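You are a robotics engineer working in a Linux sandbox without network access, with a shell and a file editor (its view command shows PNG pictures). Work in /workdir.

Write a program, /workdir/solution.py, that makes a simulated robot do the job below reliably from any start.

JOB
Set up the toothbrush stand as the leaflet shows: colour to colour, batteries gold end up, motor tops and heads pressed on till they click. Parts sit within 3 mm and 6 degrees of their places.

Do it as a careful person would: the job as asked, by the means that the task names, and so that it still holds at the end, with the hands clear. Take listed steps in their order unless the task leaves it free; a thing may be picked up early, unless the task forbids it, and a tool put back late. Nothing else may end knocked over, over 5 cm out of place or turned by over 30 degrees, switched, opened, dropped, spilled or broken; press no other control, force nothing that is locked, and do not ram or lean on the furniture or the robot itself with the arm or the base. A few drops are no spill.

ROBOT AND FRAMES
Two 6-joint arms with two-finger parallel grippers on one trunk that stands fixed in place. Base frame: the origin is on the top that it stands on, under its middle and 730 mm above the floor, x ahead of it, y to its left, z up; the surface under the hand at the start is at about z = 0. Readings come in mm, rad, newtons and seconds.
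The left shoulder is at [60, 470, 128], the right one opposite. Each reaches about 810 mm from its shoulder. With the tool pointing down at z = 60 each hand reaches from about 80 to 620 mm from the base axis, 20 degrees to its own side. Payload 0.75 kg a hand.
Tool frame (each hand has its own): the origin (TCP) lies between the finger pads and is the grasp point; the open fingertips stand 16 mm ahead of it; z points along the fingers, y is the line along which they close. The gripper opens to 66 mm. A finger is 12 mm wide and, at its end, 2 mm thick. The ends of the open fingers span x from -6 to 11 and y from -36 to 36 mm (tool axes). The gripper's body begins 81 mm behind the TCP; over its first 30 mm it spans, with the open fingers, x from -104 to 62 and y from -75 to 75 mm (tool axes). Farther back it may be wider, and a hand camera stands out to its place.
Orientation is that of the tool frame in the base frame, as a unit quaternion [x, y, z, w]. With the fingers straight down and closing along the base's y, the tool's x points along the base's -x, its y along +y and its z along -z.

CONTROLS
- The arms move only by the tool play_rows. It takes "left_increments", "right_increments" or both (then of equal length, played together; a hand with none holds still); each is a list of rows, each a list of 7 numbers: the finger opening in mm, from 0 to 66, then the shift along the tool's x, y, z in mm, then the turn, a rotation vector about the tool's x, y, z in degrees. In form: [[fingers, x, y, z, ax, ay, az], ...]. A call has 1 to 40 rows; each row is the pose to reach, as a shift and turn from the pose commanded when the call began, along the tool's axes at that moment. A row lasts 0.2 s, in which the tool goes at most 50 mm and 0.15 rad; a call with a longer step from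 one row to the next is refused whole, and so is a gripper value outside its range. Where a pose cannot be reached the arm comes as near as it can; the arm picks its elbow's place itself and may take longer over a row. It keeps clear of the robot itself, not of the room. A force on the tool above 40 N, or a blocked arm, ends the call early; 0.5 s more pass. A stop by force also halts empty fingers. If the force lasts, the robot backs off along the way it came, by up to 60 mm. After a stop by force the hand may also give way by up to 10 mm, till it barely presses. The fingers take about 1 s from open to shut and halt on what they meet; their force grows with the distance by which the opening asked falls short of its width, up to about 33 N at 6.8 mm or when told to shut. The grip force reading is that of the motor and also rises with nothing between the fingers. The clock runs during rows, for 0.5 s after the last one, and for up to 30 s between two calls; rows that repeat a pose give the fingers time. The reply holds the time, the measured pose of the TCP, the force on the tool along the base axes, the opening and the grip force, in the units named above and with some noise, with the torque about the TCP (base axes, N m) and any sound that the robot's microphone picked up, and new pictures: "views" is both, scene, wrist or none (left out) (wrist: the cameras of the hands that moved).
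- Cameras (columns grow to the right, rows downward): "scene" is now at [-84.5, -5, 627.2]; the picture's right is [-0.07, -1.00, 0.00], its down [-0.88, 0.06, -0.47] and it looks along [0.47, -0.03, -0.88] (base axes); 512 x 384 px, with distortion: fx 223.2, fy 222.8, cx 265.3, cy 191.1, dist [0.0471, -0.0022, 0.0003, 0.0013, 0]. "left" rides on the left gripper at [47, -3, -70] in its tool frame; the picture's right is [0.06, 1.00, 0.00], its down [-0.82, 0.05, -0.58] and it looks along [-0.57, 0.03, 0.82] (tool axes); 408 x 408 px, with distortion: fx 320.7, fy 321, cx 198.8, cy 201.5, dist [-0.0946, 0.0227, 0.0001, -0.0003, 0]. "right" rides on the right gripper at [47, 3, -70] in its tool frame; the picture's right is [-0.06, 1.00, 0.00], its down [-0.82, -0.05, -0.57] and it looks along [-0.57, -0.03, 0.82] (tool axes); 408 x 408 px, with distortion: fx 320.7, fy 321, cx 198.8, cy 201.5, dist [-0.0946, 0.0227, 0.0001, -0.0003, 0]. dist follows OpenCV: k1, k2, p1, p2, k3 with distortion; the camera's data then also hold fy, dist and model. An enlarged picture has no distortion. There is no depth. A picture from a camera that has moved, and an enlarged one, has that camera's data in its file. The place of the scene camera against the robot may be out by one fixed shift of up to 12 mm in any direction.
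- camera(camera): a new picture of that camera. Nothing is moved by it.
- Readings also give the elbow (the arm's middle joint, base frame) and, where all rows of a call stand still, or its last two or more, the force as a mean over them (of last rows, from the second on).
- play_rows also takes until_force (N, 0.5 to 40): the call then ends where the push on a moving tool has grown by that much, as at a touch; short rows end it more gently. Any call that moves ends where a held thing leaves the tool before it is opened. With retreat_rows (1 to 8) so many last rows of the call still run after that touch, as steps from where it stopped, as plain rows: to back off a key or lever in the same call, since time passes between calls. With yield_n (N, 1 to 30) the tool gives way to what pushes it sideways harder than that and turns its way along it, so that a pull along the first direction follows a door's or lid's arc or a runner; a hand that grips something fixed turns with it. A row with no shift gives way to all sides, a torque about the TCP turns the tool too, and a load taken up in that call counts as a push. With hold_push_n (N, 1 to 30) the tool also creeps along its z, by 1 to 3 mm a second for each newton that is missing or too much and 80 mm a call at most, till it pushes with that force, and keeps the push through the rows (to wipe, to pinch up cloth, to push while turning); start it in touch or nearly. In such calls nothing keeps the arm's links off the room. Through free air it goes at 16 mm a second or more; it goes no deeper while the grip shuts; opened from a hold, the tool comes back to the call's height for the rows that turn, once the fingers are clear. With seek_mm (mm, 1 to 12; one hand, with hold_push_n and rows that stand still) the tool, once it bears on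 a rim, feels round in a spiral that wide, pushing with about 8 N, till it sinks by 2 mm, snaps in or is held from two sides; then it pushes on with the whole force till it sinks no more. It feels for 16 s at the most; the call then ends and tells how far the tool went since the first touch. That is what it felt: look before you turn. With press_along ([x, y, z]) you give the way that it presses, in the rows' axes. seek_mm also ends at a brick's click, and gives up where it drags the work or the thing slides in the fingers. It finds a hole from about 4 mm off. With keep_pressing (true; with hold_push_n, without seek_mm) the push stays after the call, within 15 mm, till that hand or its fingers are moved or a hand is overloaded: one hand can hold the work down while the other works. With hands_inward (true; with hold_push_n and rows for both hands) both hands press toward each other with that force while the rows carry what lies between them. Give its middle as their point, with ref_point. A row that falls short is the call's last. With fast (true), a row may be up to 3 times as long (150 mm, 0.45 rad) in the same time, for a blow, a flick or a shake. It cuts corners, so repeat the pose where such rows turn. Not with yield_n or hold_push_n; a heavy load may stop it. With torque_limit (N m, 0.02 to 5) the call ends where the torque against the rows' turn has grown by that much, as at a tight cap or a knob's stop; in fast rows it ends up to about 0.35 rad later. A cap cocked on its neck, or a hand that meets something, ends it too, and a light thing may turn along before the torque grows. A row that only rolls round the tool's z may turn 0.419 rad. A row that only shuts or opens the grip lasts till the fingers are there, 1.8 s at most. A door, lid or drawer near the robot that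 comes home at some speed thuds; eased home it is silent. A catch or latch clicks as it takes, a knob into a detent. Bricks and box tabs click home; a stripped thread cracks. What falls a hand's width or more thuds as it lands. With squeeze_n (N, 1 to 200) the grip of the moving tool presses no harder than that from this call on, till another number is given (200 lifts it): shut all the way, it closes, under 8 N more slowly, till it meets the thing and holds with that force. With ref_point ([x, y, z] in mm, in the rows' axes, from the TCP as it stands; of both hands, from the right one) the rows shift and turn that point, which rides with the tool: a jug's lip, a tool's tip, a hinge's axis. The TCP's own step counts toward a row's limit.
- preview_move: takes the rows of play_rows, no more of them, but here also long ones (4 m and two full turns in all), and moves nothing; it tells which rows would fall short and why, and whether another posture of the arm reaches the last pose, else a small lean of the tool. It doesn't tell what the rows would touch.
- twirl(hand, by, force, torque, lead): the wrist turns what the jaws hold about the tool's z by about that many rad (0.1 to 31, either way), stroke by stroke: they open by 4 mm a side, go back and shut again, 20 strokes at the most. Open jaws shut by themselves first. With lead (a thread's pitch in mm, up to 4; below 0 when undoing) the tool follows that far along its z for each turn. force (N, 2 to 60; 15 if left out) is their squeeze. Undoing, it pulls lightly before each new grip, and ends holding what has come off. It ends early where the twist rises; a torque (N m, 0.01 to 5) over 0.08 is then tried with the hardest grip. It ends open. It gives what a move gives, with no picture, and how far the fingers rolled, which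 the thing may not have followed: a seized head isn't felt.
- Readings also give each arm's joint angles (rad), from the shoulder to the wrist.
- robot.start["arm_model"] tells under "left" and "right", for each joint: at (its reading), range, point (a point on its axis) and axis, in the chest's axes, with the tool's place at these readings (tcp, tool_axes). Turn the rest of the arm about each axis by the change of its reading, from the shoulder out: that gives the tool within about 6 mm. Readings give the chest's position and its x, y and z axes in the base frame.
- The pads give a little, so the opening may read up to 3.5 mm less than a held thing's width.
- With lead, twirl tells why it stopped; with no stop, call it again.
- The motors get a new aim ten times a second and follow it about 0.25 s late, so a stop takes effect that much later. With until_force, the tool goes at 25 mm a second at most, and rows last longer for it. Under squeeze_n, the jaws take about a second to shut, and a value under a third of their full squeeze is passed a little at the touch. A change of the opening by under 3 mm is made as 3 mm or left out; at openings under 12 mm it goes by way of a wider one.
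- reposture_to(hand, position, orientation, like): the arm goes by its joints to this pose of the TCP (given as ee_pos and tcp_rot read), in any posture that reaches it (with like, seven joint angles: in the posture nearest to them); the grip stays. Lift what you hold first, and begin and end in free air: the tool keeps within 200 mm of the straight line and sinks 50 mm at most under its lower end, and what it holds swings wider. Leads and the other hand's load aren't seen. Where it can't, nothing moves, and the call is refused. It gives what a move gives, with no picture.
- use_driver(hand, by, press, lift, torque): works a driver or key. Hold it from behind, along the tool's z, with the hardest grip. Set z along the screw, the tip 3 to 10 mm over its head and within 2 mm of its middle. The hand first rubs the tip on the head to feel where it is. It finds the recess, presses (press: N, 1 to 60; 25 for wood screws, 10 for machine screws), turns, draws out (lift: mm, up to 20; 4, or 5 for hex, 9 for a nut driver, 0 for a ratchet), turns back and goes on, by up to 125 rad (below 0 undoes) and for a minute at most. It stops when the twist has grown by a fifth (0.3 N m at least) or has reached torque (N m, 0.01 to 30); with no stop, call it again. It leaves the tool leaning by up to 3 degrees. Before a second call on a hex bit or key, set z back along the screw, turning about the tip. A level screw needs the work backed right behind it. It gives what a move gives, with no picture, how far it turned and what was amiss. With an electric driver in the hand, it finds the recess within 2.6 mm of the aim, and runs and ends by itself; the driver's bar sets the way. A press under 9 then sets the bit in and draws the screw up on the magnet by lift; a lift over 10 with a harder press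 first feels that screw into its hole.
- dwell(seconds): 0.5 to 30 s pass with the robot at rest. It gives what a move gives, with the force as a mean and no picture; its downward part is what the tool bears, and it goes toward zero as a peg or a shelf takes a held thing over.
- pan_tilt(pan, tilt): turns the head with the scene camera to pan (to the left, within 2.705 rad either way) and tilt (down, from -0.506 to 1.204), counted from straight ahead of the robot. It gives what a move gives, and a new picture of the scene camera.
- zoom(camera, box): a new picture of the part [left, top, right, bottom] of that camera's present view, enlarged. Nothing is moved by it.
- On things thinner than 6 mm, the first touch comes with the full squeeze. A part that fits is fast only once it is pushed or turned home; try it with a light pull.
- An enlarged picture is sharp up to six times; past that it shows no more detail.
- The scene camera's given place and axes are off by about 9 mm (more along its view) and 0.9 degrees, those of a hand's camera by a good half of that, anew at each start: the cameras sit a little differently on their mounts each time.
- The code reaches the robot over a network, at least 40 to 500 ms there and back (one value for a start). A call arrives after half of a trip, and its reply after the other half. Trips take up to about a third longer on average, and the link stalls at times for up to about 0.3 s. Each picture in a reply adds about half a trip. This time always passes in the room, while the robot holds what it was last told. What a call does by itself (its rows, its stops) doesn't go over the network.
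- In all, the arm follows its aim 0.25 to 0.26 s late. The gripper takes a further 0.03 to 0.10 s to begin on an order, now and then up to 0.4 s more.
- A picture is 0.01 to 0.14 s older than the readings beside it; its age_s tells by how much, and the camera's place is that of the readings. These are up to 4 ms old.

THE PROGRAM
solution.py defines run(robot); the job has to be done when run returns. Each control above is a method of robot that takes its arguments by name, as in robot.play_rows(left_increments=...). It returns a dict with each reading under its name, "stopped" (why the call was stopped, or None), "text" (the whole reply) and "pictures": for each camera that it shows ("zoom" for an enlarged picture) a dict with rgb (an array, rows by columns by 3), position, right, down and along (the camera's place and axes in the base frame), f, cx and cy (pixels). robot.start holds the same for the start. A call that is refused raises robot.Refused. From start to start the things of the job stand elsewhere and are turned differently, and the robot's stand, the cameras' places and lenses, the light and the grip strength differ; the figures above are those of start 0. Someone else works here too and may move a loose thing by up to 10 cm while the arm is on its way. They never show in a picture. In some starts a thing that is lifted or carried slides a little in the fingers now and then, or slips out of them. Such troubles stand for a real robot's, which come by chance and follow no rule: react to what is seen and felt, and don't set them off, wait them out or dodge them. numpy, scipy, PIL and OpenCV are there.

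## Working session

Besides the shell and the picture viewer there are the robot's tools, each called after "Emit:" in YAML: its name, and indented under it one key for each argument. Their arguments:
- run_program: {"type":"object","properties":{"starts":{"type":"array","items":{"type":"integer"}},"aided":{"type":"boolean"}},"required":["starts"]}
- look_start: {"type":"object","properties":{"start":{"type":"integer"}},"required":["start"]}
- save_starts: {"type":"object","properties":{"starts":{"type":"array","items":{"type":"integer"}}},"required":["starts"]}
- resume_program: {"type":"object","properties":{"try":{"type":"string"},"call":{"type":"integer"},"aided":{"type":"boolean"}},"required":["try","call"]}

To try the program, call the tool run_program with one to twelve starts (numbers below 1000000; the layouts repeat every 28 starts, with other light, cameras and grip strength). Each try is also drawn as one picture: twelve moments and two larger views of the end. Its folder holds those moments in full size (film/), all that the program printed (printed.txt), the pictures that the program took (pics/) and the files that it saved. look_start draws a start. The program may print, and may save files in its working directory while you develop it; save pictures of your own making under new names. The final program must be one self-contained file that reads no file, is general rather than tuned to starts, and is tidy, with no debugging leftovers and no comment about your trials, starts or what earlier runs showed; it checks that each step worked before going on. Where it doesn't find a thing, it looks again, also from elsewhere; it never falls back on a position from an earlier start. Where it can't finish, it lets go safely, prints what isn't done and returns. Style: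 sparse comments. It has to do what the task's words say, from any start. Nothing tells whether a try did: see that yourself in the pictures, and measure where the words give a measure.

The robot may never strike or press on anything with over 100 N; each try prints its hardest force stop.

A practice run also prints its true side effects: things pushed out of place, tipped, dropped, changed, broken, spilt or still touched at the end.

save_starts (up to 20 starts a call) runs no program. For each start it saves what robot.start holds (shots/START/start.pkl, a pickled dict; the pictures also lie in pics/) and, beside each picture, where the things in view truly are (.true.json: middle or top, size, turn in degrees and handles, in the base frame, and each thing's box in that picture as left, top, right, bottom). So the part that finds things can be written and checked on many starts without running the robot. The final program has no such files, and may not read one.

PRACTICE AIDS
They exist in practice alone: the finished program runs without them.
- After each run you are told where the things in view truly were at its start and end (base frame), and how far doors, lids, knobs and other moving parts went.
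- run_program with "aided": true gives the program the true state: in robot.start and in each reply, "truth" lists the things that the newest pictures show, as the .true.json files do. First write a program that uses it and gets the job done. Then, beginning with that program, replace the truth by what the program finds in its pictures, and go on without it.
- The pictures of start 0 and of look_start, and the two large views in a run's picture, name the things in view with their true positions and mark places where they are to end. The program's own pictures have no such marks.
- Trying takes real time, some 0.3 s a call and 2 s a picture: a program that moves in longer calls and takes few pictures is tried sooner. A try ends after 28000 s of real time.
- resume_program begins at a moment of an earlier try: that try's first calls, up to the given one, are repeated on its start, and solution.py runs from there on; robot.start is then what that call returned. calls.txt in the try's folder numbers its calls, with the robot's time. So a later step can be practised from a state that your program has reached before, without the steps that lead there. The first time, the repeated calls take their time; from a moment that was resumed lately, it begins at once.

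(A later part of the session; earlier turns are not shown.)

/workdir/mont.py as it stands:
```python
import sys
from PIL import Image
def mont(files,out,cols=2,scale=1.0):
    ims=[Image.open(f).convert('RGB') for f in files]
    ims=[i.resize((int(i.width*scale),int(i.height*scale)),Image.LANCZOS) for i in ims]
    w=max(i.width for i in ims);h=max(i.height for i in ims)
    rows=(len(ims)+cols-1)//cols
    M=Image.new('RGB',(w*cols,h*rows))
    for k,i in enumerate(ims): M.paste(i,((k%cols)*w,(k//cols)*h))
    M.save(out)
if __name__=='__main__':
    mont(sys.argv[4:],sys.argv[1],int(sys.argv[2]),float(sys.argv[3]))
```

```bash
cd /workdir; cat src/09_job.py exp/debug.py exp/e7.py r.sh v.py exp/replay.py exp/t_shape.py exp/lib.py exp/sub.py
```

```text
# The job.

STEPS = (("beaker", "tube"), ("handle",), ("battery",), ("top",), ("head",))
SEAT_Z = {"battery": 42.0, "top": 78.0, "head": 45.0}
ENTRY = {"beaker": 8.0, "tube": 16.0, "handle": 28.0, "battery": 36.0, "top": 14.5, "head": 14.0}
TABLE = np.array([[120, -480, 0], [120, 620, 0], [580, -480, 60], [580, 640, 60]])
MAX_FAILURES = 3


class Job:
    def __init__(self, robot):
        self.belief = Belief()
        self.hands = [Hand(self.belief, robot, side) for side in ("left", "right")]
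        for hand in self.hands:
            hand.pair = self.hands
            hand.drive(hand.line(hand.park))
        self.head = Head(self.belief, robot)
        self.scene = Scene(self.belief, self.head, self.hands)
        self.planner = Planner(self.scene)
        self.busy = None

    def part(self, kind, colour):
        return next(p for p in self.scene.parts if (p.kind, p.colour) == (kind, colour))

    def seat(self, part):
        """The thing that takes the part, and the pose that the part is to have."""
        stand = self.scene.stand
        if part.kind in SEAT_Z:
            base = self.part("top" if part.kind == "head" else "handle", part.colour or "red")
            at = EZ * SEAT_Z[part.kind]
            T = base.pose() if base.state == "set" else self.seat(base)[1]
        else:
            base, T, spots = stand, stand.pose(), {"beaker": BEAKER_AT, "tube": TUBE_AT}
            at = (*(spots.get(part.kind) or (SOCKET_X, ROW[part.colour])), FLOOR_Z)
        return base, pose(frame(T[:3, 2], stand.pose()[:3, 0]), point(T, at))

    # Looking

    def survey(self, f=1100):
        """Checks with the scene camera that all is still in place, and seeks what is not."""
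        scene, view = self.scene, self.head.view(TABLE, f)
        if scene.top is None:
            scene.find_table(view)
        seen = scene.observe(view)
        for thing in scene.parts:
            if seen.get(thing) is False and thing.state == "loose":
                thing.state = "lost"
                note('LOST', thing.name)  #D
        for thing in scene.fixtures + scene.parts:
            if thing.state == "lost":
                scene.search(view, thing)
        note('survey', snap(scene, view, '', seen), 'missing', [t.name for t in scene.fixtures + scene.parts if t.state == 'lost'])  #D

    def look(self, hand, thing, zoom=1.0, at=None):
        """Takes a picture with the hand's camera. Returns whether the thing is where it should be."""
        view = hand.view(point(thing.pose(), thing.shape.middle if at is None else at), zoom)
        before = dump_look(self.scene, view, hand, thing)  #D
        if not hand.held and zoom == 1:
            self.scene.see_fingers(view, hand)
        seen = self.scene.observe(view)
        report_look(self.scene, view, hand, thing, seen, before)  #D
        if not seen.get(thing) and thing.state in ("loose", "lost") and thing in self.scene.parts:
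            found = self.scene.search_again(view, thing)
            note('  searched', found, snap(self.scene, view, 'again'))  #D
            return found or seen.get(thing)
        return seen.get(thing)

    def calibrate(self, hand):
        """Shows the stand to the hand's camera in several postures, to learn the arm's errors."""
        stand, sightings = self.scene.stand, 0
        middle = point(stand.pose(), (-10, 0, 20))
        heading = np.arctan2(*(middle - hand.mount[:3, 3])[1::-1])
        for roll, lean, far in ((0, 0, 310), (70, 15, 270), (-70, 15, 270), (0, -15, 290)):
            R = turn(EZ * heading) @ turn(EY * -lean * DEG) @ turn(EZ * roll * DEG) @ DOWN
            T = pose(R, middle - R @ (EYE + far * SIGHT))
            if np.isfinite(self.planner.posture_cost(hand, T, 0)) and self.planner.hand_room(T, FULL_OPENING) > 18:
                self.travel(hand, T, FULL_OPENING)
                sightings += bool(self.look(hand, stand))
        note('calibrated', sightings, hand.errors[:6] / DEG, hand.camera.local[:3, 3] - hand.eye[:3, 3])  #D
        return sightings

    def inspect(self, part):
        """Looks at a loose part from close by, and from more sides until its front is known."""
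        tried = []
        for _ in range(4):
            side = None
            if not part.faced and not part.unseen.all():
                side = unit(part.pose()[:3, :3] @ CIRCLE[part.unseen].sum(0))
            hand, T = self.planner.viewpoint(point(part.pose(), part.spot), side, self.busy, tried)
            if hand is None or side is not None and side[2] < -0.5:
                return
            self.travel(hand, T, FULL_OPENING)
            tried.append(T)
            seen = self.look(hand, part)
            if seen is False:
                part.state = "lost"
                raise Trouble("the " + part.name + " has gone")
            if seen and part.faced:
                return

    # Moving

    def park(self):
        if self.busy:
            self.travel(self.busy, self.busy.park, FULL_OPENING)
        self.busy = None

    def travel(self, hand, T, opening):
        if self.busy is not hand:
            self.park()
        self.busy = hand
        path = self.planner.route(hand, T, max(opening, hand.opening))
        hand.drive(path, 0.8 if hand.held else 1, None if hand.held else opening)

    def take(self, part, aside):
        """Picks the part up. Returns the hand and the poses to which it may go on."""
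        for _ in range(3):
            cost, hand, grasp, onward = self.planner.plan(part, self.seat(part)[1], aside or not part.faced)
            if np.isinf(cost):
                raise Trouble("no grasp for the " + part.name)
            width = grasp_width(part, grasp)
            opening = opening_for(width)
            way = self.planner.way_out(part.pose() @ grasp, opening)
            hover = moved(part.pose() @ grasp, way * 45)
            note('plan %s cost %.1f %s tilt %d at %.0f' % (part.name, cost, hand.side, np.arctan2(grasp[2, 0], -grasp[2, 2]) / DEG, point(grasp, (3.5, 0, 12))[2]), 'room %.1f' % self.planner.hand_room(part.pose() @ grasp, opening, [part]))  #D
            far, turned = hand.error(hover)
            if far < 10 and turned < 0.1 and abs(hand.grip - opening) < 3:
                break
            self.travel(hand, hover, opening)
            self.confirm(hand, part, 1)
        for far, within in ((18, 2.5), (0, 1.5)):
            hand.settle(moved(part.pose() @ grasp, way * far), within, speed=0.3)
            self.confirm(hand, part, 1.4)
            if hand.error(moved(part.pose() @ grasp, way * far))[0] > 8:
                raise Trouble("the " + part.name + " has moved")
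        hand.settle(part.pose() @ grasp, 1.5, speed=0.3)
        note('at grasp', difference(part.pose() @ grasp, hand.pose()) / spread(1, 1))  #D
        part.shunned.append(hand.pose())
        reply = hand.set_grip(0, squeeze_n=GRASPS[part.kind][2])
        note('closed %.1f want %.1f' % (hand.opening, width), reply[hand.side + '_grasp_force'])  #D
        if not width - 5 < hand.opening < width + 2.5:
            hand.set_grip(opening)
            raise Trouble("missed the " + part.name)
        self.hold(hand, part)
        hand.drive(hand.line(moved(hand.pose(), EZ * 40)), 0.4)
        self.look(hand, part, 1.3)
        return hand, onward

    def confirm(self, hand, part, zoom):
        if self.look(hand, part, zoom) is False:
            part.state = "lost"
            raise Trouble("the " + part.name + " has gone")

    @staticmethod
    def hold(hand, part):
        """The fingers have shut on the part, which centres it between them."""
        T = inverse(hand.pose()) @ part.pose()
        height = point(inverse(T), (3.5, 0, 10))[2]
        pinch = pose(frame(T[:3, 2] * [1, 0, 1], np.cross(EY, T[:3, 2])), point(T, EZ * height) * [1, 0, 1])
        R = frame(pinch[:3, 2], T[:3, 0])
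        part.put(hand, pose(R, pinch[:3, 3] - R[:, 2] * height))
        part.loosen(spread([1.5, 0.4, 1.5], [1, 3, 0 if part.shape.is_round else 3]),
                    inverse(part.local) @ pinch)
        part.state, hand.held, hand.width = "held", part, hand.opening

    def choose(self, hand, poses, left):
        """Which of the poses suits the part as it now sits in the hand."""
        part = hand.held
        tools = poses @ inverse(part.local)
        opening = opening_for(hand.opening + 1)
        costs = self.planner.tool_costs(tools, opening, [part], left)[self.hands.index(hand)] + left
        costs += 0.05 * np.linalg.norm(tools[:, :3, :3] - hand.pose()[:3, :3], axis=(1, 2))
        if np.isinf(costs.min()):
            raise Trouble("nowhere to put the " + part.name)
        return costs.argmin()

    def lower(self, hand, place, entry):
        """Lowers the held part to the pose that place() gives, which it enters by `entry`."""
        part = hand.held

        def tool(height):
            return place() @ pose(p=EZ * height) @ inverse(part.local)

        def off():
            return difference(place(), part.pose())

        self.travel(hand, tool(entry + 25), hand.opening)
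        self.look(hand, part)
        for attempt in range(4):
            for _ in range(4):
                hand.drive(hand.line(tool(entry + 6)), 0.3)
                self.look(hand, part, 1.5, np.zeros(3))
                note(' hover', off() / spread(1, 1))  #D
                if np.hypot(*off()[:2]) < 2 and np.hypot(*off()[3:5]) < 1.2 * DEG:
                    break
            hand.drive(hand.line(tool(entry - 8 if entry else -2)), 0.15, free=False)
            note(' entered', off() / spread(1, 1), hand.force)  #D
            if off()[2] < entry - 3 or not entry:
                break
        else:
            raise Trouble("the " + part.name + " does not go in")
        if entry:
            hand.drive(hand.line(tool(-3)), 0.2, free=False)
            note(' down', off() / spread(1, 1), hand.force)  #D

    def release(self, hand, base):
        part, opening = hand.held, opening_for(hand.opening + 1)
        hand.set_grip(opening)
        part.hang_on(base)
        part.loosen(spread(0.7, [1.5, 1.5, 0 if part.shape.is_round else 1.5]))
        part.state, hand.held = "set" if base else "loose", None
        way = self.planner.way_out(hand.pose(), opening)
        hand.drive(hand.line(moved(hand.pose(), way * 45)), 0.4)
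        self.look(hand, part)

    def bring(self, part, aside=False):
        """Moves the part one stage on: to its seat, or to where it can be gripped anew."""
        if not part.faced or tilt_of(part.pose()) > 0.1:
            self.inspect(part)
        hand, (poses, left) = self.take(part, aside)
        left[:len(TURNS)] += insertion_cost(part, inverse(part.local))
        k = self.choose(hand, poses, left)
        note('goes to', k // 24, poses[k][:3, 3], 'left %.1f' % left[k])  #D
        if k < len(TURNS):
            self.lower(hand, lambda: self.seat(part)[1] @ TURNS[k], ENTRY[part.kind])
            if part.kind in ("top", "head"):
                self.press(hand)
            self.release(hand, self.seat(part)[0])
            note('SET', part.name, difference(self.seat(part)[1], part.pose()) / spread(1, 1))  #D
        else:
            self.lower(hand, lambda: poses[k], 0)
            self.release(hand, None)
        part.shunned.pop()

    def press(self, hand):
        pass

    def put_down(self, hand):
        """Sets the held part down at a free place: upright, lying, or else as it hangs."""
        part = hand.held
        self.look(hand, part)
        R = part.pose()[:3, :3]
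        hanging = pose(R, -EZ * (part.shape.corners @ R[2]).min())
        poses = np.array([(pose(p=spot) @ TURNS, [lying(part, T, spot) for T in TURNS], moved(TURNS @ hanging, spot))
                          for spot in self.planner.spots(part, part.pose())]).reshape(-1, 4, 4)
        left = np.resize(np.repeat([0.0, 4.0, 8.0], len(TURNS)), len(poses))
        place = poses[self.choose(hand, poses, left)]
        self.lower(hand, lambda: place, 0)
        self.release(hand, None)

    def recover(self):
        """After a trouble: gets the hand empty and free, and takes stock."""
        hand = self.busy
        if hand:
            hand.drive(hand.line(moved(hand.pose(), EZ * 45)), 0.4)
            if hand.held and hand.opening < hand.width / 2:
                hand.held.hang_on(None)
                hand.held.state, hand.held = "lost", None
            if hand.held:
                self.put_down(hand)
        self.park()
        self.survey()

    def next_part(self, kinds):
        parts = [p for p in self.scene.parts if p.kind in kinds and p.state == "loose"
                 and p.failures < MAX_FAILURES]
        filled = [p.colour for p in self.scene.parts if p.kind == "battery" and p.state == "set"]
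        for part in parts:
            if part.kind == "battery":
                part.colour = next(colour for colour in COLOURS if colour not in filled)
        return min(parts, key=lambda p: self.planner.plan(p, self.seat(p)[1])[0], default=None)

    def work(self, steps=STEPS):
        for kinds in steps:
            while part := self.next_part(kinds):
                checkpoint(self, part)  #D
                try:
                    self.bring(part)
                except Trouble as trouble:
                    note('TROUBLE', trouble)  #D
                    part.failures += 1
                    self.recover()


def run(robot):
    job = Job(robot)
    job.survey()
    for hand in job.hands:
        job.calibrate(hand)
    job.work()
    job.park()
import pickle, time, traceback, os, sys, io
DEBUG=0
np.set_printoptions(precision=1,suppress=True,linewidth=250)
_N=[0]; _CALLS=[0]; _T0=time.time()
def note(*a):
    with open('dbg.txt','a') as f: print('%d'%_CALLS[0],*a,file=f)
def canvas(view,k=1):
    im=np.clip(view.rgb**2-8+.5,0,255).astype(np.uint8)
    return cv2.resize(im,None,fx=k,fy=k,interpolation=cv2.INTER_CUBIC) if k!=1 else im
def snap(scene,view,tag='',res={}):
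    im=canvas(view)
    for th in scene.known():
        T=inverse(view.camera.pose())@th.pose()
        if not view.shows(view.project(apply(T,th.shape.skin[0][::10]))).any(): continue
        pts=model_edges(view,th.shape,T,scene.solids(view,th))[0]
        u=(view.project(apply(T,pts))+.5).astype(int); im[u[:,1],u[:,0]]={True:(255,0,255),False:(255,0,0),None:(0,255,255)}[res.get(th)]
    _N[0]+=1; cv2.putText(im,'%d %s'%(_N[0],tag),(3,14),0,.5,(255,255,0)); cv2.imwrite('v%03d.jpg'%_N[0],im[...,::-1],[1,92]); return _N[0]
def dump_look(scene,view,hand,thing):
    C=inverse(view.camera.pose()); things=scene.fixtures+scene.parts
    d=dict(rgb=cv2.imencode('.png',canvas(view))[1],f=view.f,centre=view.centre,target=things.index(thing),camera=view.camera.pose(),
      things=[(t.state,t.faced,C@t.pose(),scene.belief.doubt(view.camera,t)) for t in things],fingers=[(a.opening,C@a.pose()) for a in scene.arms if view.camera in(a.camera,scene.head)])
    pickle.dump(d,open('l%03d.pkl'%(_N[0]+1),'wb'))
    return view.camera.pose(),C@thing.pose()
def report_look(scene,view,hand,thing,seen,before):
    d=difference(before[1],inverse(view.camera.pose())@thing.pose()); d[:3]+=np.cross(d[3:],thing.shape.middle)
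    gone=[k.name for k,r in seen.items() if r is False]
    note('  v%d'%snap(scene,view,thing.name,seen),seen.get(thing),'d',d/spread(1,1),'cam %.1f'%np.linalg.norm(difference(before[0],view.camera.pose())[:3]),'n%d'%sum(r is True for r in seen.values()),*(['GONE']+gone if gone else []))
class Recorder:
    """Logs every call (without pictures)."""
    def __init__(s,robot): s._r=robot; s.start=robot.start; s.Refused=robot.Refused; s._f=open('log.pkl','wb')
    def __getattr__(s,name):
        def call(**k):
            _CALLS[0]+=1
            try: r=getattr(s._r,name)(**k)
            except s.Refused as e:
                note('REFUSED',name,e); raise
            pickle.dump((name,k,{a:b for a,b in r.items() if a!='pictures'}),s._f); s._f.flush()
            if r.get('stopped'): note('STOPPED',r['stopped'])
            for key in r:
                if 'sound' in key or 'heard' in key: note('SOUND',key,r[key])
            return r
        return call
class _P(pickle.Pickler):
    def persistent_id(s,o):
        if isinstance(o,Recorder): return 'robot'
        if isinstance(o,type) and globals().get(o.__name__) is o and o.__module__==Job.__module__: return 'class '+o.__name__
def checkpoint(job,part,name=None):
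    note('=====',part.name,'%.0fs'%(time.time()-_T0))
    with open(name or 'state%d.pkl'%_CALLS[0],'wb') as f: _P(f).dump((job,job.hands[0].robot.start,_N[0]))
def restore(robot,path,calls):
    robot=Recorder(robot)
    class U(pickle.Unpickler):
        def persistent_load(s,k): return robot if k=='robot' else globals()[k[6:]]
    job,robot.start,_N[0]=U(open(path,'rb')).load(); _CALLS[0]=calls
    return job
def summary(job):
    S=job.scene.stand.pose()
    for t in job.scene.known(): note('end',t.name,t.state,point(t.pose(),t.shape.middle),'tilt %.1f yaw %.1f'%(tilt_of(t.pose())/DEG,yaw_of(t.pose())/DEG-90))
def guarded(f):
    try: f()
    except Exception: note(' | '.join(l.strip() for l in traceback.format_exc().split('\n')[-14:] if '^^' not in l)); print('EXC')
    note('time %.0f'%(time.time()-_T0))
KP=np.array([43,265,227,10,37,10])*1000.
def press(self,hand):
    part=hand.held
    off=lambda: difference(self.seat(part)[1],part.pose())/spread(1,1)
    checkpoint(self,part); self.look(hand,part,1.5,np.zeros(3)); note('before press',off())
    q0=hand.q.copy(); p=point(inverse(hand.parent.pose())@part.pose(),np.zeros(3)); tw=twists(hand.q+hand.offset())
    tau=-(tw[2]+np.cross(tw[3:].T,p)[:,2]); note('tau/N',tau)
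    for F in (6,12,18,24,30):
        r=hand.drive([q0],.3,push=tau*F/KP,free=False); note('F',F,off(),hand.force,'dq',(hand.q-q0)/DEG,[l for l in r['text'].split('\n') if not l.startswith(('left','right','t:','chest','head'))])
        if 'click' in r['text']: break
    self.look(hand,part,1.5,np.zeros(3)); note('after press',off())
Job.press=press
def run(robot):
    def f():
        job=Job(Recorder(robot)); job.survey(); [job.calibrate(h) for h in job.hands]; job.work(STEPS[:4]); job.park(); checkpoint(job,job.scene.stand); summary(job)
    guarded(f)
#!/bin/bash
# brief of a run's dbg.txt: r.sh RUN[:start] [from-regex]
d=$(ls -d runs/$(printf %03d $((10#${1%%:*})))_start$([[ $1 == *:* ]] && echo ${1##*:} || echo '*') | head -1)
grep -v ' v[0-9]* True' $d/dbg.txt | awk -v p="${2:-ZZZ}" '$0~p{f=1} f||/SET|TROUB|False|None|File|LOST|STOP|^[0-9]* time/' | sed 's/File "solution.py", //g; s/  */ /g' | cut -c1-${3:-260}
import sys,glob
from mont import mont
d=glob.glob('runs/%03d_*'%int(sys.argv[1].split(':')[0])+(sys.argv[1].split(':')[1] if ':' in sys.argv[1] else ''))[0]
fs=['%s/v%03d.jpg'%(d,int(a)) for a in sys.argv[2:]]
mont(fs,'/tmp/a.png',min(len(fs),4 if len(fs)!=6 else 3),1)
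exec(open('/workdir/exp/lib.py').read())
from PIL import Image
DEBUG=0
def picture(f):
    p=json.load(open(f[:-4]+'.json')); p['rgb']=np.array(Image.open(f).convert('RGB')); return p
START=pickle.load(open('/workdir/shots/0/start.pkl','rb'))
def new_scene(camera):
    B=Belief(); return Scene(B,Frame(B,None,camera,spread(8,.8)),[])
def survey_of(run):
    fs=sorted(glob.glob(run+'/pics/*.png')); k=[i for i,f in enumerate(fs) if f.endswith('scene.png')][1]
    wide=picture(fs[k]); zs=[]
    for f in fs[k+1:]:
        if 'zoom' not in f: break
        p=picture(f)
        if np.abs(np.subtract(p['position'],wide['position'])).max()>1 or len(zs)==12: break
        zs.append(p)
    M=np.zeros((1080,1952,3),np.float32); c=np.array([976,540.])
    for p in zs:
        s=1100/p['f']
        L=cv2.warpAffine(np.float32(p['rgb'])+1,np.array([[s,0,c[0]-s*p['cx']],[0,s,c[1]-s*p['cy']]]),(1952,1080),flags=cv2.INTER_LINEAR,borderValue=(np.nan,)*3)
        new=~np.isnan(L[...,0]); sh=new&(M[...,0]>0); M[new]=L[new]*(M[sh].mean(0)/L[sh].mean(0) if sh.sum()>200 else 1)
    sc=new_scene(seen_from(wide)); return sc,View(sc.head,np.uint8(M.clip(0,255)),1100,c)
def look_of(f):
    d=pickle.load(open(f,'rb')); sc=new_scene(d['camera']); sc.head.put(None,d['camera']); sc.top=np.array([[0,0,-1.]])
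    for t,(state,faced,T,P) in zip(sc.fixtures+sc.parts,d['things']):
        t.state=state; t.put(None,d['camera']@T); A=adjoint(t.local); sc.belief.P[t.slot,t.slot]=A@P@A.T
        if t.kind=='handle' and faced: t.shape=handle_shape(t.key,True)
    old=sc.solids; sc.solids=lambda v,but: old(v,but)+[(fingers_shape(round(o,1)),T) for o,T in d['fingers']]
    return sc,View(sc.head,cv2.imdecode(d['rgb'],1),d['f'],d['centre']),(sc.fixtures+sc.parts)[d['target']]
def overlay(sc,v,k=1,only=None):
    im=canvas(v,k)
    for th in only or sc.known(): draw(im,v,th.shape,inverse(v.camera.pose())@th.pose(),sc.solids(v,th),k=k)
    return im
def closeup(f,size=400,mm=22,at=None,thing=None,track=True,edges=True):
    sc,v,t=look_of(f); t=t if thing is None else [x for x in sc.known() if x.name==thing][0]
    r=sc.track(v,t) if track else None
    T=inverse(v.camera.pose())@t.pose(); p=point(T,t.shape.middle if at is None else at); u=v.project(p); k=size/2/(mm*v.f/p[2])
    M=np.array([[k,0,size/2-k*u[0]],[0,k,size/2-k*u[1]]]); im=cv2.warpAffine(canvas(v),M,(size,size),flags=cv2.INTER_CUBIC)
    if edges:
        for q in v.project(apply(T,model_edges(v,t.shape,T,sc.solids(v,t))[0]))*k+M[:,2]: cv2.circle(im,tuple(int(a+.5) for a in q),1,(255,0,255),-1)
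    cv2.putText(im,'%s %s'%(f[-7:-4],r),(3,14),0,.5,(255,255,0)); return im
"""python3 exp/t_shape.py kind run...: joint fit of ring heights and radii over all close looks"""
exec(open('/workdir/exp/replay.py').read())
kind=sys.argv[1]; rows=[]; N=0
for run in sys.argv[2:]:
  for f in sorted(glob.glob('runs/%s_*/l[0-9]*.pkl'%run)):
    sc,v,_=look_of(f)
    for t in sc.known():
        if t.kind!=kind: continue
        T=inverse(v.camera.pose())@t.pose(); far=np.linalg.norm(point(T,t.shape.middle))
        if v.f/far<1.7: continue
        others=sc.solids(v,t); m,area=visible_skin(v,t.shape,T,others)
        if area[m].sum()<0.6*area[area>0].sum(): continue
        P=sc.belief.doubt(v.camera,t); fit=sc.measure(v,t,T,P,others)
        if not fit or fit[2]<.6: continue
        pts,n,i,o,out=model_edges(v,t.shape,fit[0],others); px=v.project(apply(fit[0],pts)); off,sure=find_edges(v,px,n,i,o,4)
        J=np.einsum('ni,nij->nj',n,v.slopes(fit[0],pts)); rows.append((pts,J,off,sure,out,v.f/far,P,difference(T,fit[0]))); shape=t.shape
knots=np.unique(np.r_[shape.low[:,0,2],shape.high[:,0,2]].round(1)); knots=knots[np.r_[True,np.diff(knots)>.2]]
if kind=='head': knots=np.array([0,16,35,53,66.])
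K=len(knots); print(len(rows),'looks'); x=np.zeros(3*K+1); est=[np.zeros(6) for _ in rows]
for it in range(8):
    A=np.diag(np.r_[np.full(K,1/1**2),np.full(2*K,1/.7**2),1/.5**2]); b=np.zeros(3*K+1); keep=[];res=[]
    for (pts,J,off,sure,out,scale,P,d),e in zip(rows,est):
        W=np.array([np.interp(pts[:,2],knots,np.eye(K)[k]) for k in range(K)]).T; r=unit(pts*[1,1,0])
        gx,gy=J[:,0]*r[:,0],J[:,1]*r[:,1]
        if kind!='tube': gx,gy=gx+gy,0*gy
        G=np.c_[W*J[:,2:3],W*gx[:,None],W*gy[:,None],out]; J=J*[1,1,1,1,1,not shape.is_round]
        miss=off-J@e-G@x; w=sure/(1+(miss/(3 if it<2 else 1.2))**2)**2*.3; S=np.linalg.inv(P*4+np.diag(spread(.5,.5)**2))
        Hp=J.T*w@J+S; C=J.T*w@G; bp=J.T*w@off-S@d
        A+=G.T*w@G-C.T@np.linalg.solve(Hp,C); b+=G.T*w@off-C.T@np.linalg.solve(Hp,bp); keep.append((Hp,C,bp)); res.append(np.median(abs(miss))/scale)
    x=np.linalg.solve(A,b); est=[np.linalg.solve(Hp,bp-C@x) for Hp,C,bp in keep]
sd=np.sqrt(np.diag(np.linalg.inv(A)))
for k in range(K): print('z %.1f dz %.2f(%.2f) dr %.2f(%.2f)'%(knots[k],x[k],sd[k],x[K+k],sd[K+k]),'dry %.2f(%.2f)'%(x[2*K+k],sd[2*K+k]) if kind=='tube' else '')
print('grown px %.2f, median miss mm %.3f'%(x[-1],np.mean(res)))
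import glob,time,pickle,json,sys
for _f in sorted(glob.glob('/workdir/src/[0-9]*.py')): exec(compile(open(_f).read(),_f,'exec'))
exec(open('/workdir/exp/plot.py').read())
exec(open('/workdir/exp/draw.py').read())
np.set_printoptions(precision=2,suppress=True,linewidth=170)
def sub(f,a,b,n=1):
    f='/workdir/'+f
    s=open(f).read(); assert s.count(a)==n,(f,a,s.count(a)); open(f,'w').write(s.replace(a,b))
```

```bash
cd /workdir; ./r.sh 015 '^10[0-9] =====' 230 | head -150
```

```text
49 SET beaker [ 0. -0.2 -3.1 1.2 0.2 120. ]
70 SET tube [-3.4 -0.6 -2.7 -0.6 2.6 -0.5]
91 SET red handle [-0.1 -0.2 -0.7 -0. 0. -0.2]
109 SET yellow handle [ 0.9 -1.6 -0.5 -0.8 -0.5 -0.1]
109 ===== green handle 119s
109 plan green handle cost 1.4 left tilt -15 at 65 room 20.0
111 plan green handle cost 1.3 left tilt -15 at 65 room 20.0
115 at grasp [ 0. -0.8 0.6 0.2 -0.2 -0.1]
116 closed 24.0 want 26.0 32.9
118 goes to 0 [245.1 -48.9 17. ] left 0.8
122 hover [-0.6 -0.2 34.8 -0.1 0.2 0.1]
123 entered [-0.3 -0.8 22.8 -0.2 -0.1 -0.1] [ 0.7 -1.7 4.2]
124 down [ 0.1 -0.5 -0.4 -0.5 -0.1 -0.1] [-0.1 -2.6 5. ]
127 SET green handle [ 1.5 -5.1 8.7 -1.3 -0.4 -0.9]
127 ===== blue handle 140s
127 plan blue handle cost 2.1 left tilt -29 at 66 room 20.0
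129 plan blue handle cost 2.1 left tilt -29 at 66 room 20.0
134 at grasp [ 0.2 0.1 -0.6 -0.3 -0. -0. ]
135 closed 23.8 want 26.0 33.0
137 goes to 0 [ 245.5 -102.7 17. ] left 1.4
141 hover [ 1.2 -3.4 34. -0.5 -0.3 -0.3]
143 hover [ 0.6 -3.2 33.7 -0.7 -0.2 0.3]
145 hover [ 0.4 -1.7 35.3 -0.5 -0.1 0.2]
146 entered [ 0.8 -3.9 25.3 -0.9 -0.4 0.3] [ 0.7 -4.3 4. ]
148 hover [ 1.5 -5.6 33. -3.6 -0.6 10.5]
150 hover [ 1.2 1.4 35.9 0.1 -0. 1.5]
151 entered [ 1.3 -4.1 35.5 -1.5 -0.1 0.3] [ 2. -4.7 12.9]
153 hover [ 1.2 5.7 36.1 4.5 -0.6 3.7]
155 hover [ 2. 0.1 35.3 -0.1 0.4 0.7]
157 hover [ 1.9 0.1 35. -0.2 0.1 0.4]
158 entered [ 0.7 -6.1 34.1 -1.8 -0. 0.2] [ 2.6 -4.6 12.4]
160 hover [ 0.5 4.4 35.5 4.7 -1.4 -0.4]
162 hover [ 0.7 -0.1 34.2 0.2 0. 0. ]
163 entered [ 0.2 -5.9 33.5 -1.7 -0.2 0.2] [ 3. -7.5 13.3]
163 TROUBLE the blue handle does not go in
169 hover [ 0.2 -1.1 7.6 -0.4 -0.2 -0. ]
170 entered [ 0.7 -3.5 7.7 -1.1 -0. 0.2] [-2.5 3.3 7.7]
186 survey 63 missing []
186 ===== blue handle 205s
186 plan blue handle cost 0.6 right tilt 0 at 65 room 20.0
188 plan blue handle cost 0.6 right tilt 0 at 65 room 20.0
192 at grasp [ 0.4 0.4 0.2 -0. 0.1 0. ]
193 closed 24.2 want 26.0 32.7
195 goes to 0 [ 245.5 -103. 17. ] left 0.0
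199 hover [-0.8 -0.7 34.3 -0. -0.2 0.1]
200 entered [ 0.2 -0.1 21. -0. -0.1 0.1] [-0.5 0.8 4.1]
201 down [ 0.2 0.1 -1. -0. -0.2 0.2] [-1.1 0.5 6.8]
204 SET blue handle [ 0.7 0. -1.3 -0.2 -0.4 0.1]
204 ===== battery 227s
204 plan battery cost 3.2 left tilt 0 at 42 room 20.0
207 plan battery cost 3.2 left tilt 0 at 42 room 20.0
211 at grasp [ 0.8 0.8 0.9 -0.2 0.2 -0. ]
212 closed 12.5 want 14.0 23.3
214 TROUBLE nowhere to put the battery
220 hover [-0.2 -0.8 5.8 -0.2 0.1 0. ]
221 entered [ 0.2 -0.1 -1.4 -0. -0. -0.5] [ 0.1 -1.1 6.6]
237 survey 79 missing []
237 ===== battery 255s
237 plan battery cost 3.2 left tilt 0 at 42 room 20.0
239 plan battery cost 3.2 left tilt 0 at 42 room 20.0
243 at grasp [ 0.5 0.2 0.6 0.2 -0.1 -0. ]
244 closed 12.5 want 14.0 23.6
246 goes to 0 [246.1 58.6 58.4] left 0.0
250 hover [-0.2 0.9 42.1 0.3 0.2 -0. ]
251 entered [-0.5 0.2 28.7 0.3 0.2 0.1] [ 1.4 -2.5 3.3]
252 down [-0.4 0.9 -0.7 0.3 0.2 -0. ] [ 1.2 -2.7 7.8]
255 SET battery [ 0.3 -0. -1.3 1.1 -0.3 180. ]
255 ===== battery 276s
255 plan battery cost 3.3 left tilt 0 at 42 room 20.0
257 plan battery cost 3.3 left tilt 0 at 42 room 20.0
261 at grasp [ 0.5 1. -0.2 0.1 0.1 -0.1]
262 closed 12.8 want 14.0 23.3
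264 goes to 0 [246.1 4.4 58.2] left 0.0
268 hover [-0.5 -0.1 41.6 -0.3 0.1 -0.1]
269 entered [ 0.1 -0.2 29.6 -0.3 -0. 0.1] [ 5.7 -12. 2.5]
270 down [ 1.3 0.3 -0.9 -0. -0. 0.3] [ 4. -5.1 7.5]
273 SET battery [ 0.4 -0.1 -1.1 -0. 0.6 -89.7]
273 ===== battery 297s
273 plan battery cost 3.9 left tilt -29 at 45 room 16.7
275 plan battery cost 3.8 left tilt -29 at 45 room 16.7
279 at grasp [-0.6 -0.2 0.6 -0.1 0.3 0.3]
280 closed 12.5 want 14.0 24.1
282 goes to 0 [245.8 -49.2 57.9] left 0.8
286 hover [-0.2 1.4 43.2 0.2 -0. 0.1]
287 entered [ 0.4 -0.1 29.2 -0.1 -0.3 0.4] [ 0. -1.3 3.5]
288 down [ 1.1 1.3 1.1 0.4 -0.6 0.3] [ 0.8 -2.4 6.3]
291 SET battery [ 0.5 -0.8 -0.1 -0.6 -1.4 -104.7]
291 ===== battery 317s
293 plan battery cost 21.4 left tilt 115 at 44 room 2.0
295 plan battery cost 21.6 left tilt 115 at 44 room 1.9
300 at grasp [ 0.1 0.6 -0.7 -0.3 -0.5 -0.3]
301 closed 12.8 want 14.0 22.1
303 goes to 9 [250. 374.9 7. ] left 13.0
307 hover [ 0.4 0.3 7.2 -0.5 -0.4 -0. ]
308 entered [ 0.5 -0.1 -2.1 -0.2 -0.2 0.1] [-5.2 4.7 -0.8]
311 ===== battery 337s
313 plan battery cost 6.3 left tilt -50 at 46 room 4.6
315 plan battery cost 6.1 left tilt -50 at 46 room 4.9
319 at grasp [ 0.6 -1.1 -0.8 0.4 -0.6 0.5]
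320 closed 12.8 want 14.0 23.0
322 goes to 0 [ 245.2 -103.2 58.1] left 2.4
326 hover [-0.6 0.8 43.4 0.2 -0. -0.1]
327 entered [ 0.1 -0. 27.9 0.2 -0. 0.2] [0. 1. 2.8]
328 down [-0.3 0.5 0.1 0.3 -0. 0.2] [-0.6 -2.6 5.2]
331 SET battery [ 0.6 0.1 0.1 1.2 -0.6 -119.7]
331 ===== green top 361s
334 plan green top cost 7.9 right tilt 50 at 21 room 6.9
336 plan green top cost 7.8 right tilt 50 at 21 room 6.9
341 at grasp [-0.6 0.5 0.9 -0.1 0.2 0.2]
342 closed 24.4 want 26.0 33.2
344 goes to 2 [ 310. -245. 8.] left 5.6
348 hover [-1.2 0.4 6.7 0.3 -0.1 0.1]
349 entered [-0.2 -0.3 -1.4 -0.2 0.3 -0.2] [1.9 1. 2.7]
352 ===== green top 385s
352 plan green top cost 0.6 right tilt 0 at 16 room 13.9
354 plan green top cost 0.6 right tilt 0 at 16 room 13.1
358 at grasp [ 0. -0.6 -0.5 -0. -0.2 0. ]
359 closed 24.4 want 26.0 32.5
361 goes to 0 [244.8 -49.3 93.9] left 0.1
365 hover [-0.4 3. 19.4 0.1 -0.3 -0.4]
367 hover [-0.4 0.7 20.5 0.1 -0.1 -0.1]
368 entered [-1.3 -0.4 8.4 -0. 0.3 0.1] [1.5 1.1 2.9]
369 down [-1.1 -0.4 0. -0.3 0.2 -0.1] [-0.4 0.6 5.8]
369 ===== green top 403s
370 before press [ 0.7 0.9 0. 0.3 0.4 -135.1]
370 tau/N [ -0. 461.6 290.2 -3.5 -3.5 0. ]
371 F 6 [ 0.8 1.2 0.1 0.1 0.4 -135.1] [-1.1 -2.5 4.6] dq [-0.1 0.1 -0.2 0.1 0.1 -0.1] []
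372 F 12 [ 0.8 0.9 -0.1 0.7 0.6 -135. ] [ 3.7 6.4 10.7] dq [ 0. -0.3 0.5 -0.1 -0.6 -0. ] []
373 SOUND heard snap
373 F 18 [ 0.7 0.7 -1.1 0.5 0.2 -135.2] [-2. -3.4 16.3] dq [ 0.1 -0. 0.2 -0.2 -0.3 0.3] ['heard: snap']
374 F 24 [ 0.8 0.5 -1.1 0.3 0.1 -135. ] [-3.3 -3.1 19.4] dq [ 0.1 0.1 0.1 -0.2 -0. -0. ] []
375 F 30 [ 0.9 0.5 -1.2 0.3 0.1 -135. ] [ 0.3 2.6 22.7] dq [ 0. 0.1 0.1 -0.2 -0.1 -0. ] []
376 after press [ 0.9 0.5 -1.3 0.4 0.1 -135. ]
379 SET green top [ 1.1 0.5 -1. 2. -0. -135. ]
379 ===== blue top 416s
381 plan blue top cost 9.6 right tilt -59 at 21 room 5.8
383 plan blue top cost 9.4 right tilt -40 at 14 room 3.5
385 plan blue top cost 9.0 right tilt -40 at 14 room 4.1
390 at grasp [ 0.5 -0.2 -0. 0.1 0. 0. ]
391 closed 24.9 want 26.0 32.6
393 goes to 0 [ 245.2 -102.2 94. ] left 4.5
398 hover [-1.2 -0.3 20. -0.1 0.2 -0.1]
399 entered [-1. -2.5 11.6 -0.5 0.3 -0. ] [1. 0.9 7.4]
401 hover [-0.5 -0.1 20.4 -0.2 0. 0. ]
402 entered [-0.3 0.1 7.2 -0.1 0.2 -0.2] [0.9 0.7 3.4]
403 down [-1.5 -0.9 0.2 -0.3 0.2 -0.1] [-0.1 -0.2 5.5]
403 ===== blue top 444s
404 before press [ 2.3 1.2 -0.6 -0.1 -0.4 179.8]
404 tau/N [ -0. 399.7 332.2 94.4 4.7 -0.1]
405 F 6 [ -1.3 0.4 -0.3 2.4 -1.6 178.5] [1.3 0.6 6.8] dq [-0.1 -0.4 -0.2 2.2 0.2 -0. ] []
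```

View /workdir/start0/pics/000_scene.png

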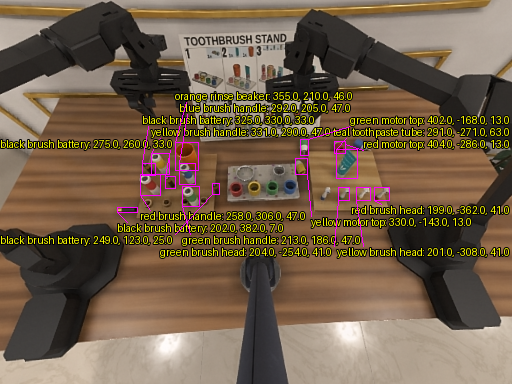

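```bash
cd /workdir; sed -n '/^109 =====/,/^186 =====/p' runs/015_start0/dbg.txt | sed 's/  */ /g' | cut -c1-200
```

```text
109 ===== green handle 119s
109 plan green handle cost 1.4 left tilt -15 at 65 room 20.0
111 v37 True d [-0.8 0.6 0.5 0.1 0. -0.2] cam 0.9 n4
111 plan green handle cost 1.3 left tilt -15 at 65 room 20.0
113 v38 True d [-0.1 0.3 0.2 0. -0.1 0. ] cam 0.4 n4
115 v39 True d [-0.1 -0.1 0.2 -0. -0. 0. ] cam 0.2 n4
115 at grasp [ 0. -0.8 0.6 0.2 -0.2 -0.1]
116 closed 24.0 want 26.0 32.9
118 v40 True d [ 0.4 0.2 0.5 0.1 -0.8 -0. ] cam 0.4 n2
118 goes to 0 [245.1 -48.9 17. ] left 0.8
120 v41 True d [-0. 0. -0.1 0. 0. -0. ] cam 0.4 n8
122 v42 True d [-0. 0. 0. -0. -0. -0.] cam 1.1 n4
122 hover [-0.6 -0.2 34.8 -0.1 0.2 0.1]
123 entered [-0.3 -0.8 22.8 -0.2 -0.1 -0.1] [ 0.7 -1.7 4.2]
124 down [ 0.1 -0.5 -0.4 -0.5 -0.1 -0.1] [-0.1 -2.6 5. ]
127 v43 True d [-1.2 -0. -1.7 0.5 0.4 -0.7] cam 9.2 n5 GONE red head
127 SET green handle [ 1.5 -5.1 8.7 -1.3 -0.4 -0.9]
127 ===== blue handle 140s
127 plan blue handle cost 2.1 left tilt -29 at 66 room 20.0
129 v44 True d [ 4.2 -1.8 5.8 -0.3 -1.1 0.4] cam 5.6 n5
129 plan blue handle cost 2.1 left tilt -29 at 66 room 20.0
131 v45 True d [ 0.3 -0.3 -0.3 0. 0. 0.1] cam 0.6 n5
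133 v46 True d [-0. -0.3 -0.2 0.1 0.1 0.1] cam 0.5 n4
134 at grasp [ 0.2 0.1 -0.6 -0.3 -0. -0. ]
135 closed 23.8 want 26.0 33.0
137 v47 True d [-0.4 0.2 0.6 0.2 0.8 0. ] cam 0.8 n3
137 goes to 0 [ 245.5 -102.7 17. ] left 1.4
139 v48 True d [-0. 0.1 -0.1 0. 0. -0. ] cam 11.7 n4
141 v49 True d [ 0. 0. -0. 0. 0. -0.] cam 2.7 n4
141 hover [ 1.2 -3.4 34. -0.5 -0.3 -0.3]
143 v50 True d [ 0.1 -0.1 0. -0.4 -0.1 0.4] cam 1.2 n4
143 hover [ 0.6 -3.2 33.7 -0.7 -0.2 0.3]
145 v51 True d [ 0. -0.1 0. -0.2 -0.1 0.2] cam 0.4 n3
145 hover [ 0.4 -1.7 35.3 -0.5 -0.1 0.2]
146 entered [ 0.8 -3.9 25.3 -0.9 -0.4 0.3] [ 0.7 -4.3 4. ]
148 v52 True d [ 0.6 -1.6 0.1 -3.6 -0.5 10.3] cam 0.4 n2 GONE red head
148 hover [ 1.5 -5.6 33. -3.6 -0.6 10.5]
150 v53 True d [ 0. 0. 0. -0. 0. 1.5] cam 1.5 n3 GONE red head
150 hover [ 1.2 1.4 35.9 0.1 -0. 1.5]
151 entered [ 1.3 -4.1 35.5 -1.5 -0.1 0.3] [ 2. -4.7 12.9]
153 v54 True d [-0. 1.9 0.4 4.5 -0.4 3.7] cam 0.2 n2 GONE red head
153 hover [ 1.2 5.7 36.1 4.5 -0.6 3.7]
155 v55 True d [-0. -0. -0. 0. -0. 0.] cam 0.9 n3
155 hover [ 2. 0.1 35.3 -0.1 0.4 0.7]
157 v56 True d [ 0. 0. -0. 0. -0. 0.] cam 0.2 n3
157 hover [ 1.9 0.1 35. -0.2 0.1 0.4]
158 entered [ 0.7 -6.1 34.1 -1.8 -0. 0.2] [ 2.6 -4.6 12.4]
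160 v57 True d [ 0.5 2. 0.5 4.6 -1.3 0. ] cam 0.5 n3
160 hover [ 0.5 4.4 35.5 4.7 -1.4 -0.4]
162 v58 True d [ 0. -0. -0. 0. -0. 0.] cam 0.8 n2
162 hover [ 0.7 -0.1 34.2 0.2 0. 0. ]
163 entered [ 0.2 -5.9 33.5 -1.7 -0.2 0.2] [ 3. -7.5 13.3]
163 TROUBLE the blue handle does not go in
165 v59 True d [ 0.3 1.7 0.3 3.9 -0.8 1.2] cam 2.4 n3
167 v60 True d [ 0.2 0.1 -0.5 -0.5 -0.2 0.6] cam 3.4 n4 GONE red head
169 v61 True d [ 0.1 0.1 -0.1 -0.3 -0.1 0. ] cam 0.0 n1
169 hover [ 0.2 -1.1 7.6 -0.4 -0.2 -0. ]
170 entered [ 0.7 -3.5 7.7 -1.1 -0. 0.2] [-2.5 3.3 7.7]
173 v62 True d [ 0.7 -1.3 0.1 0. -0.3 1.1] cam 1.2 n3
186 survey 63 missing []
186 ===== blue handle 205s
```

```bash
cd /workdir; python3 v.py 015 41 42 43 44 48 49 52 57
```

```text
(no output)
```

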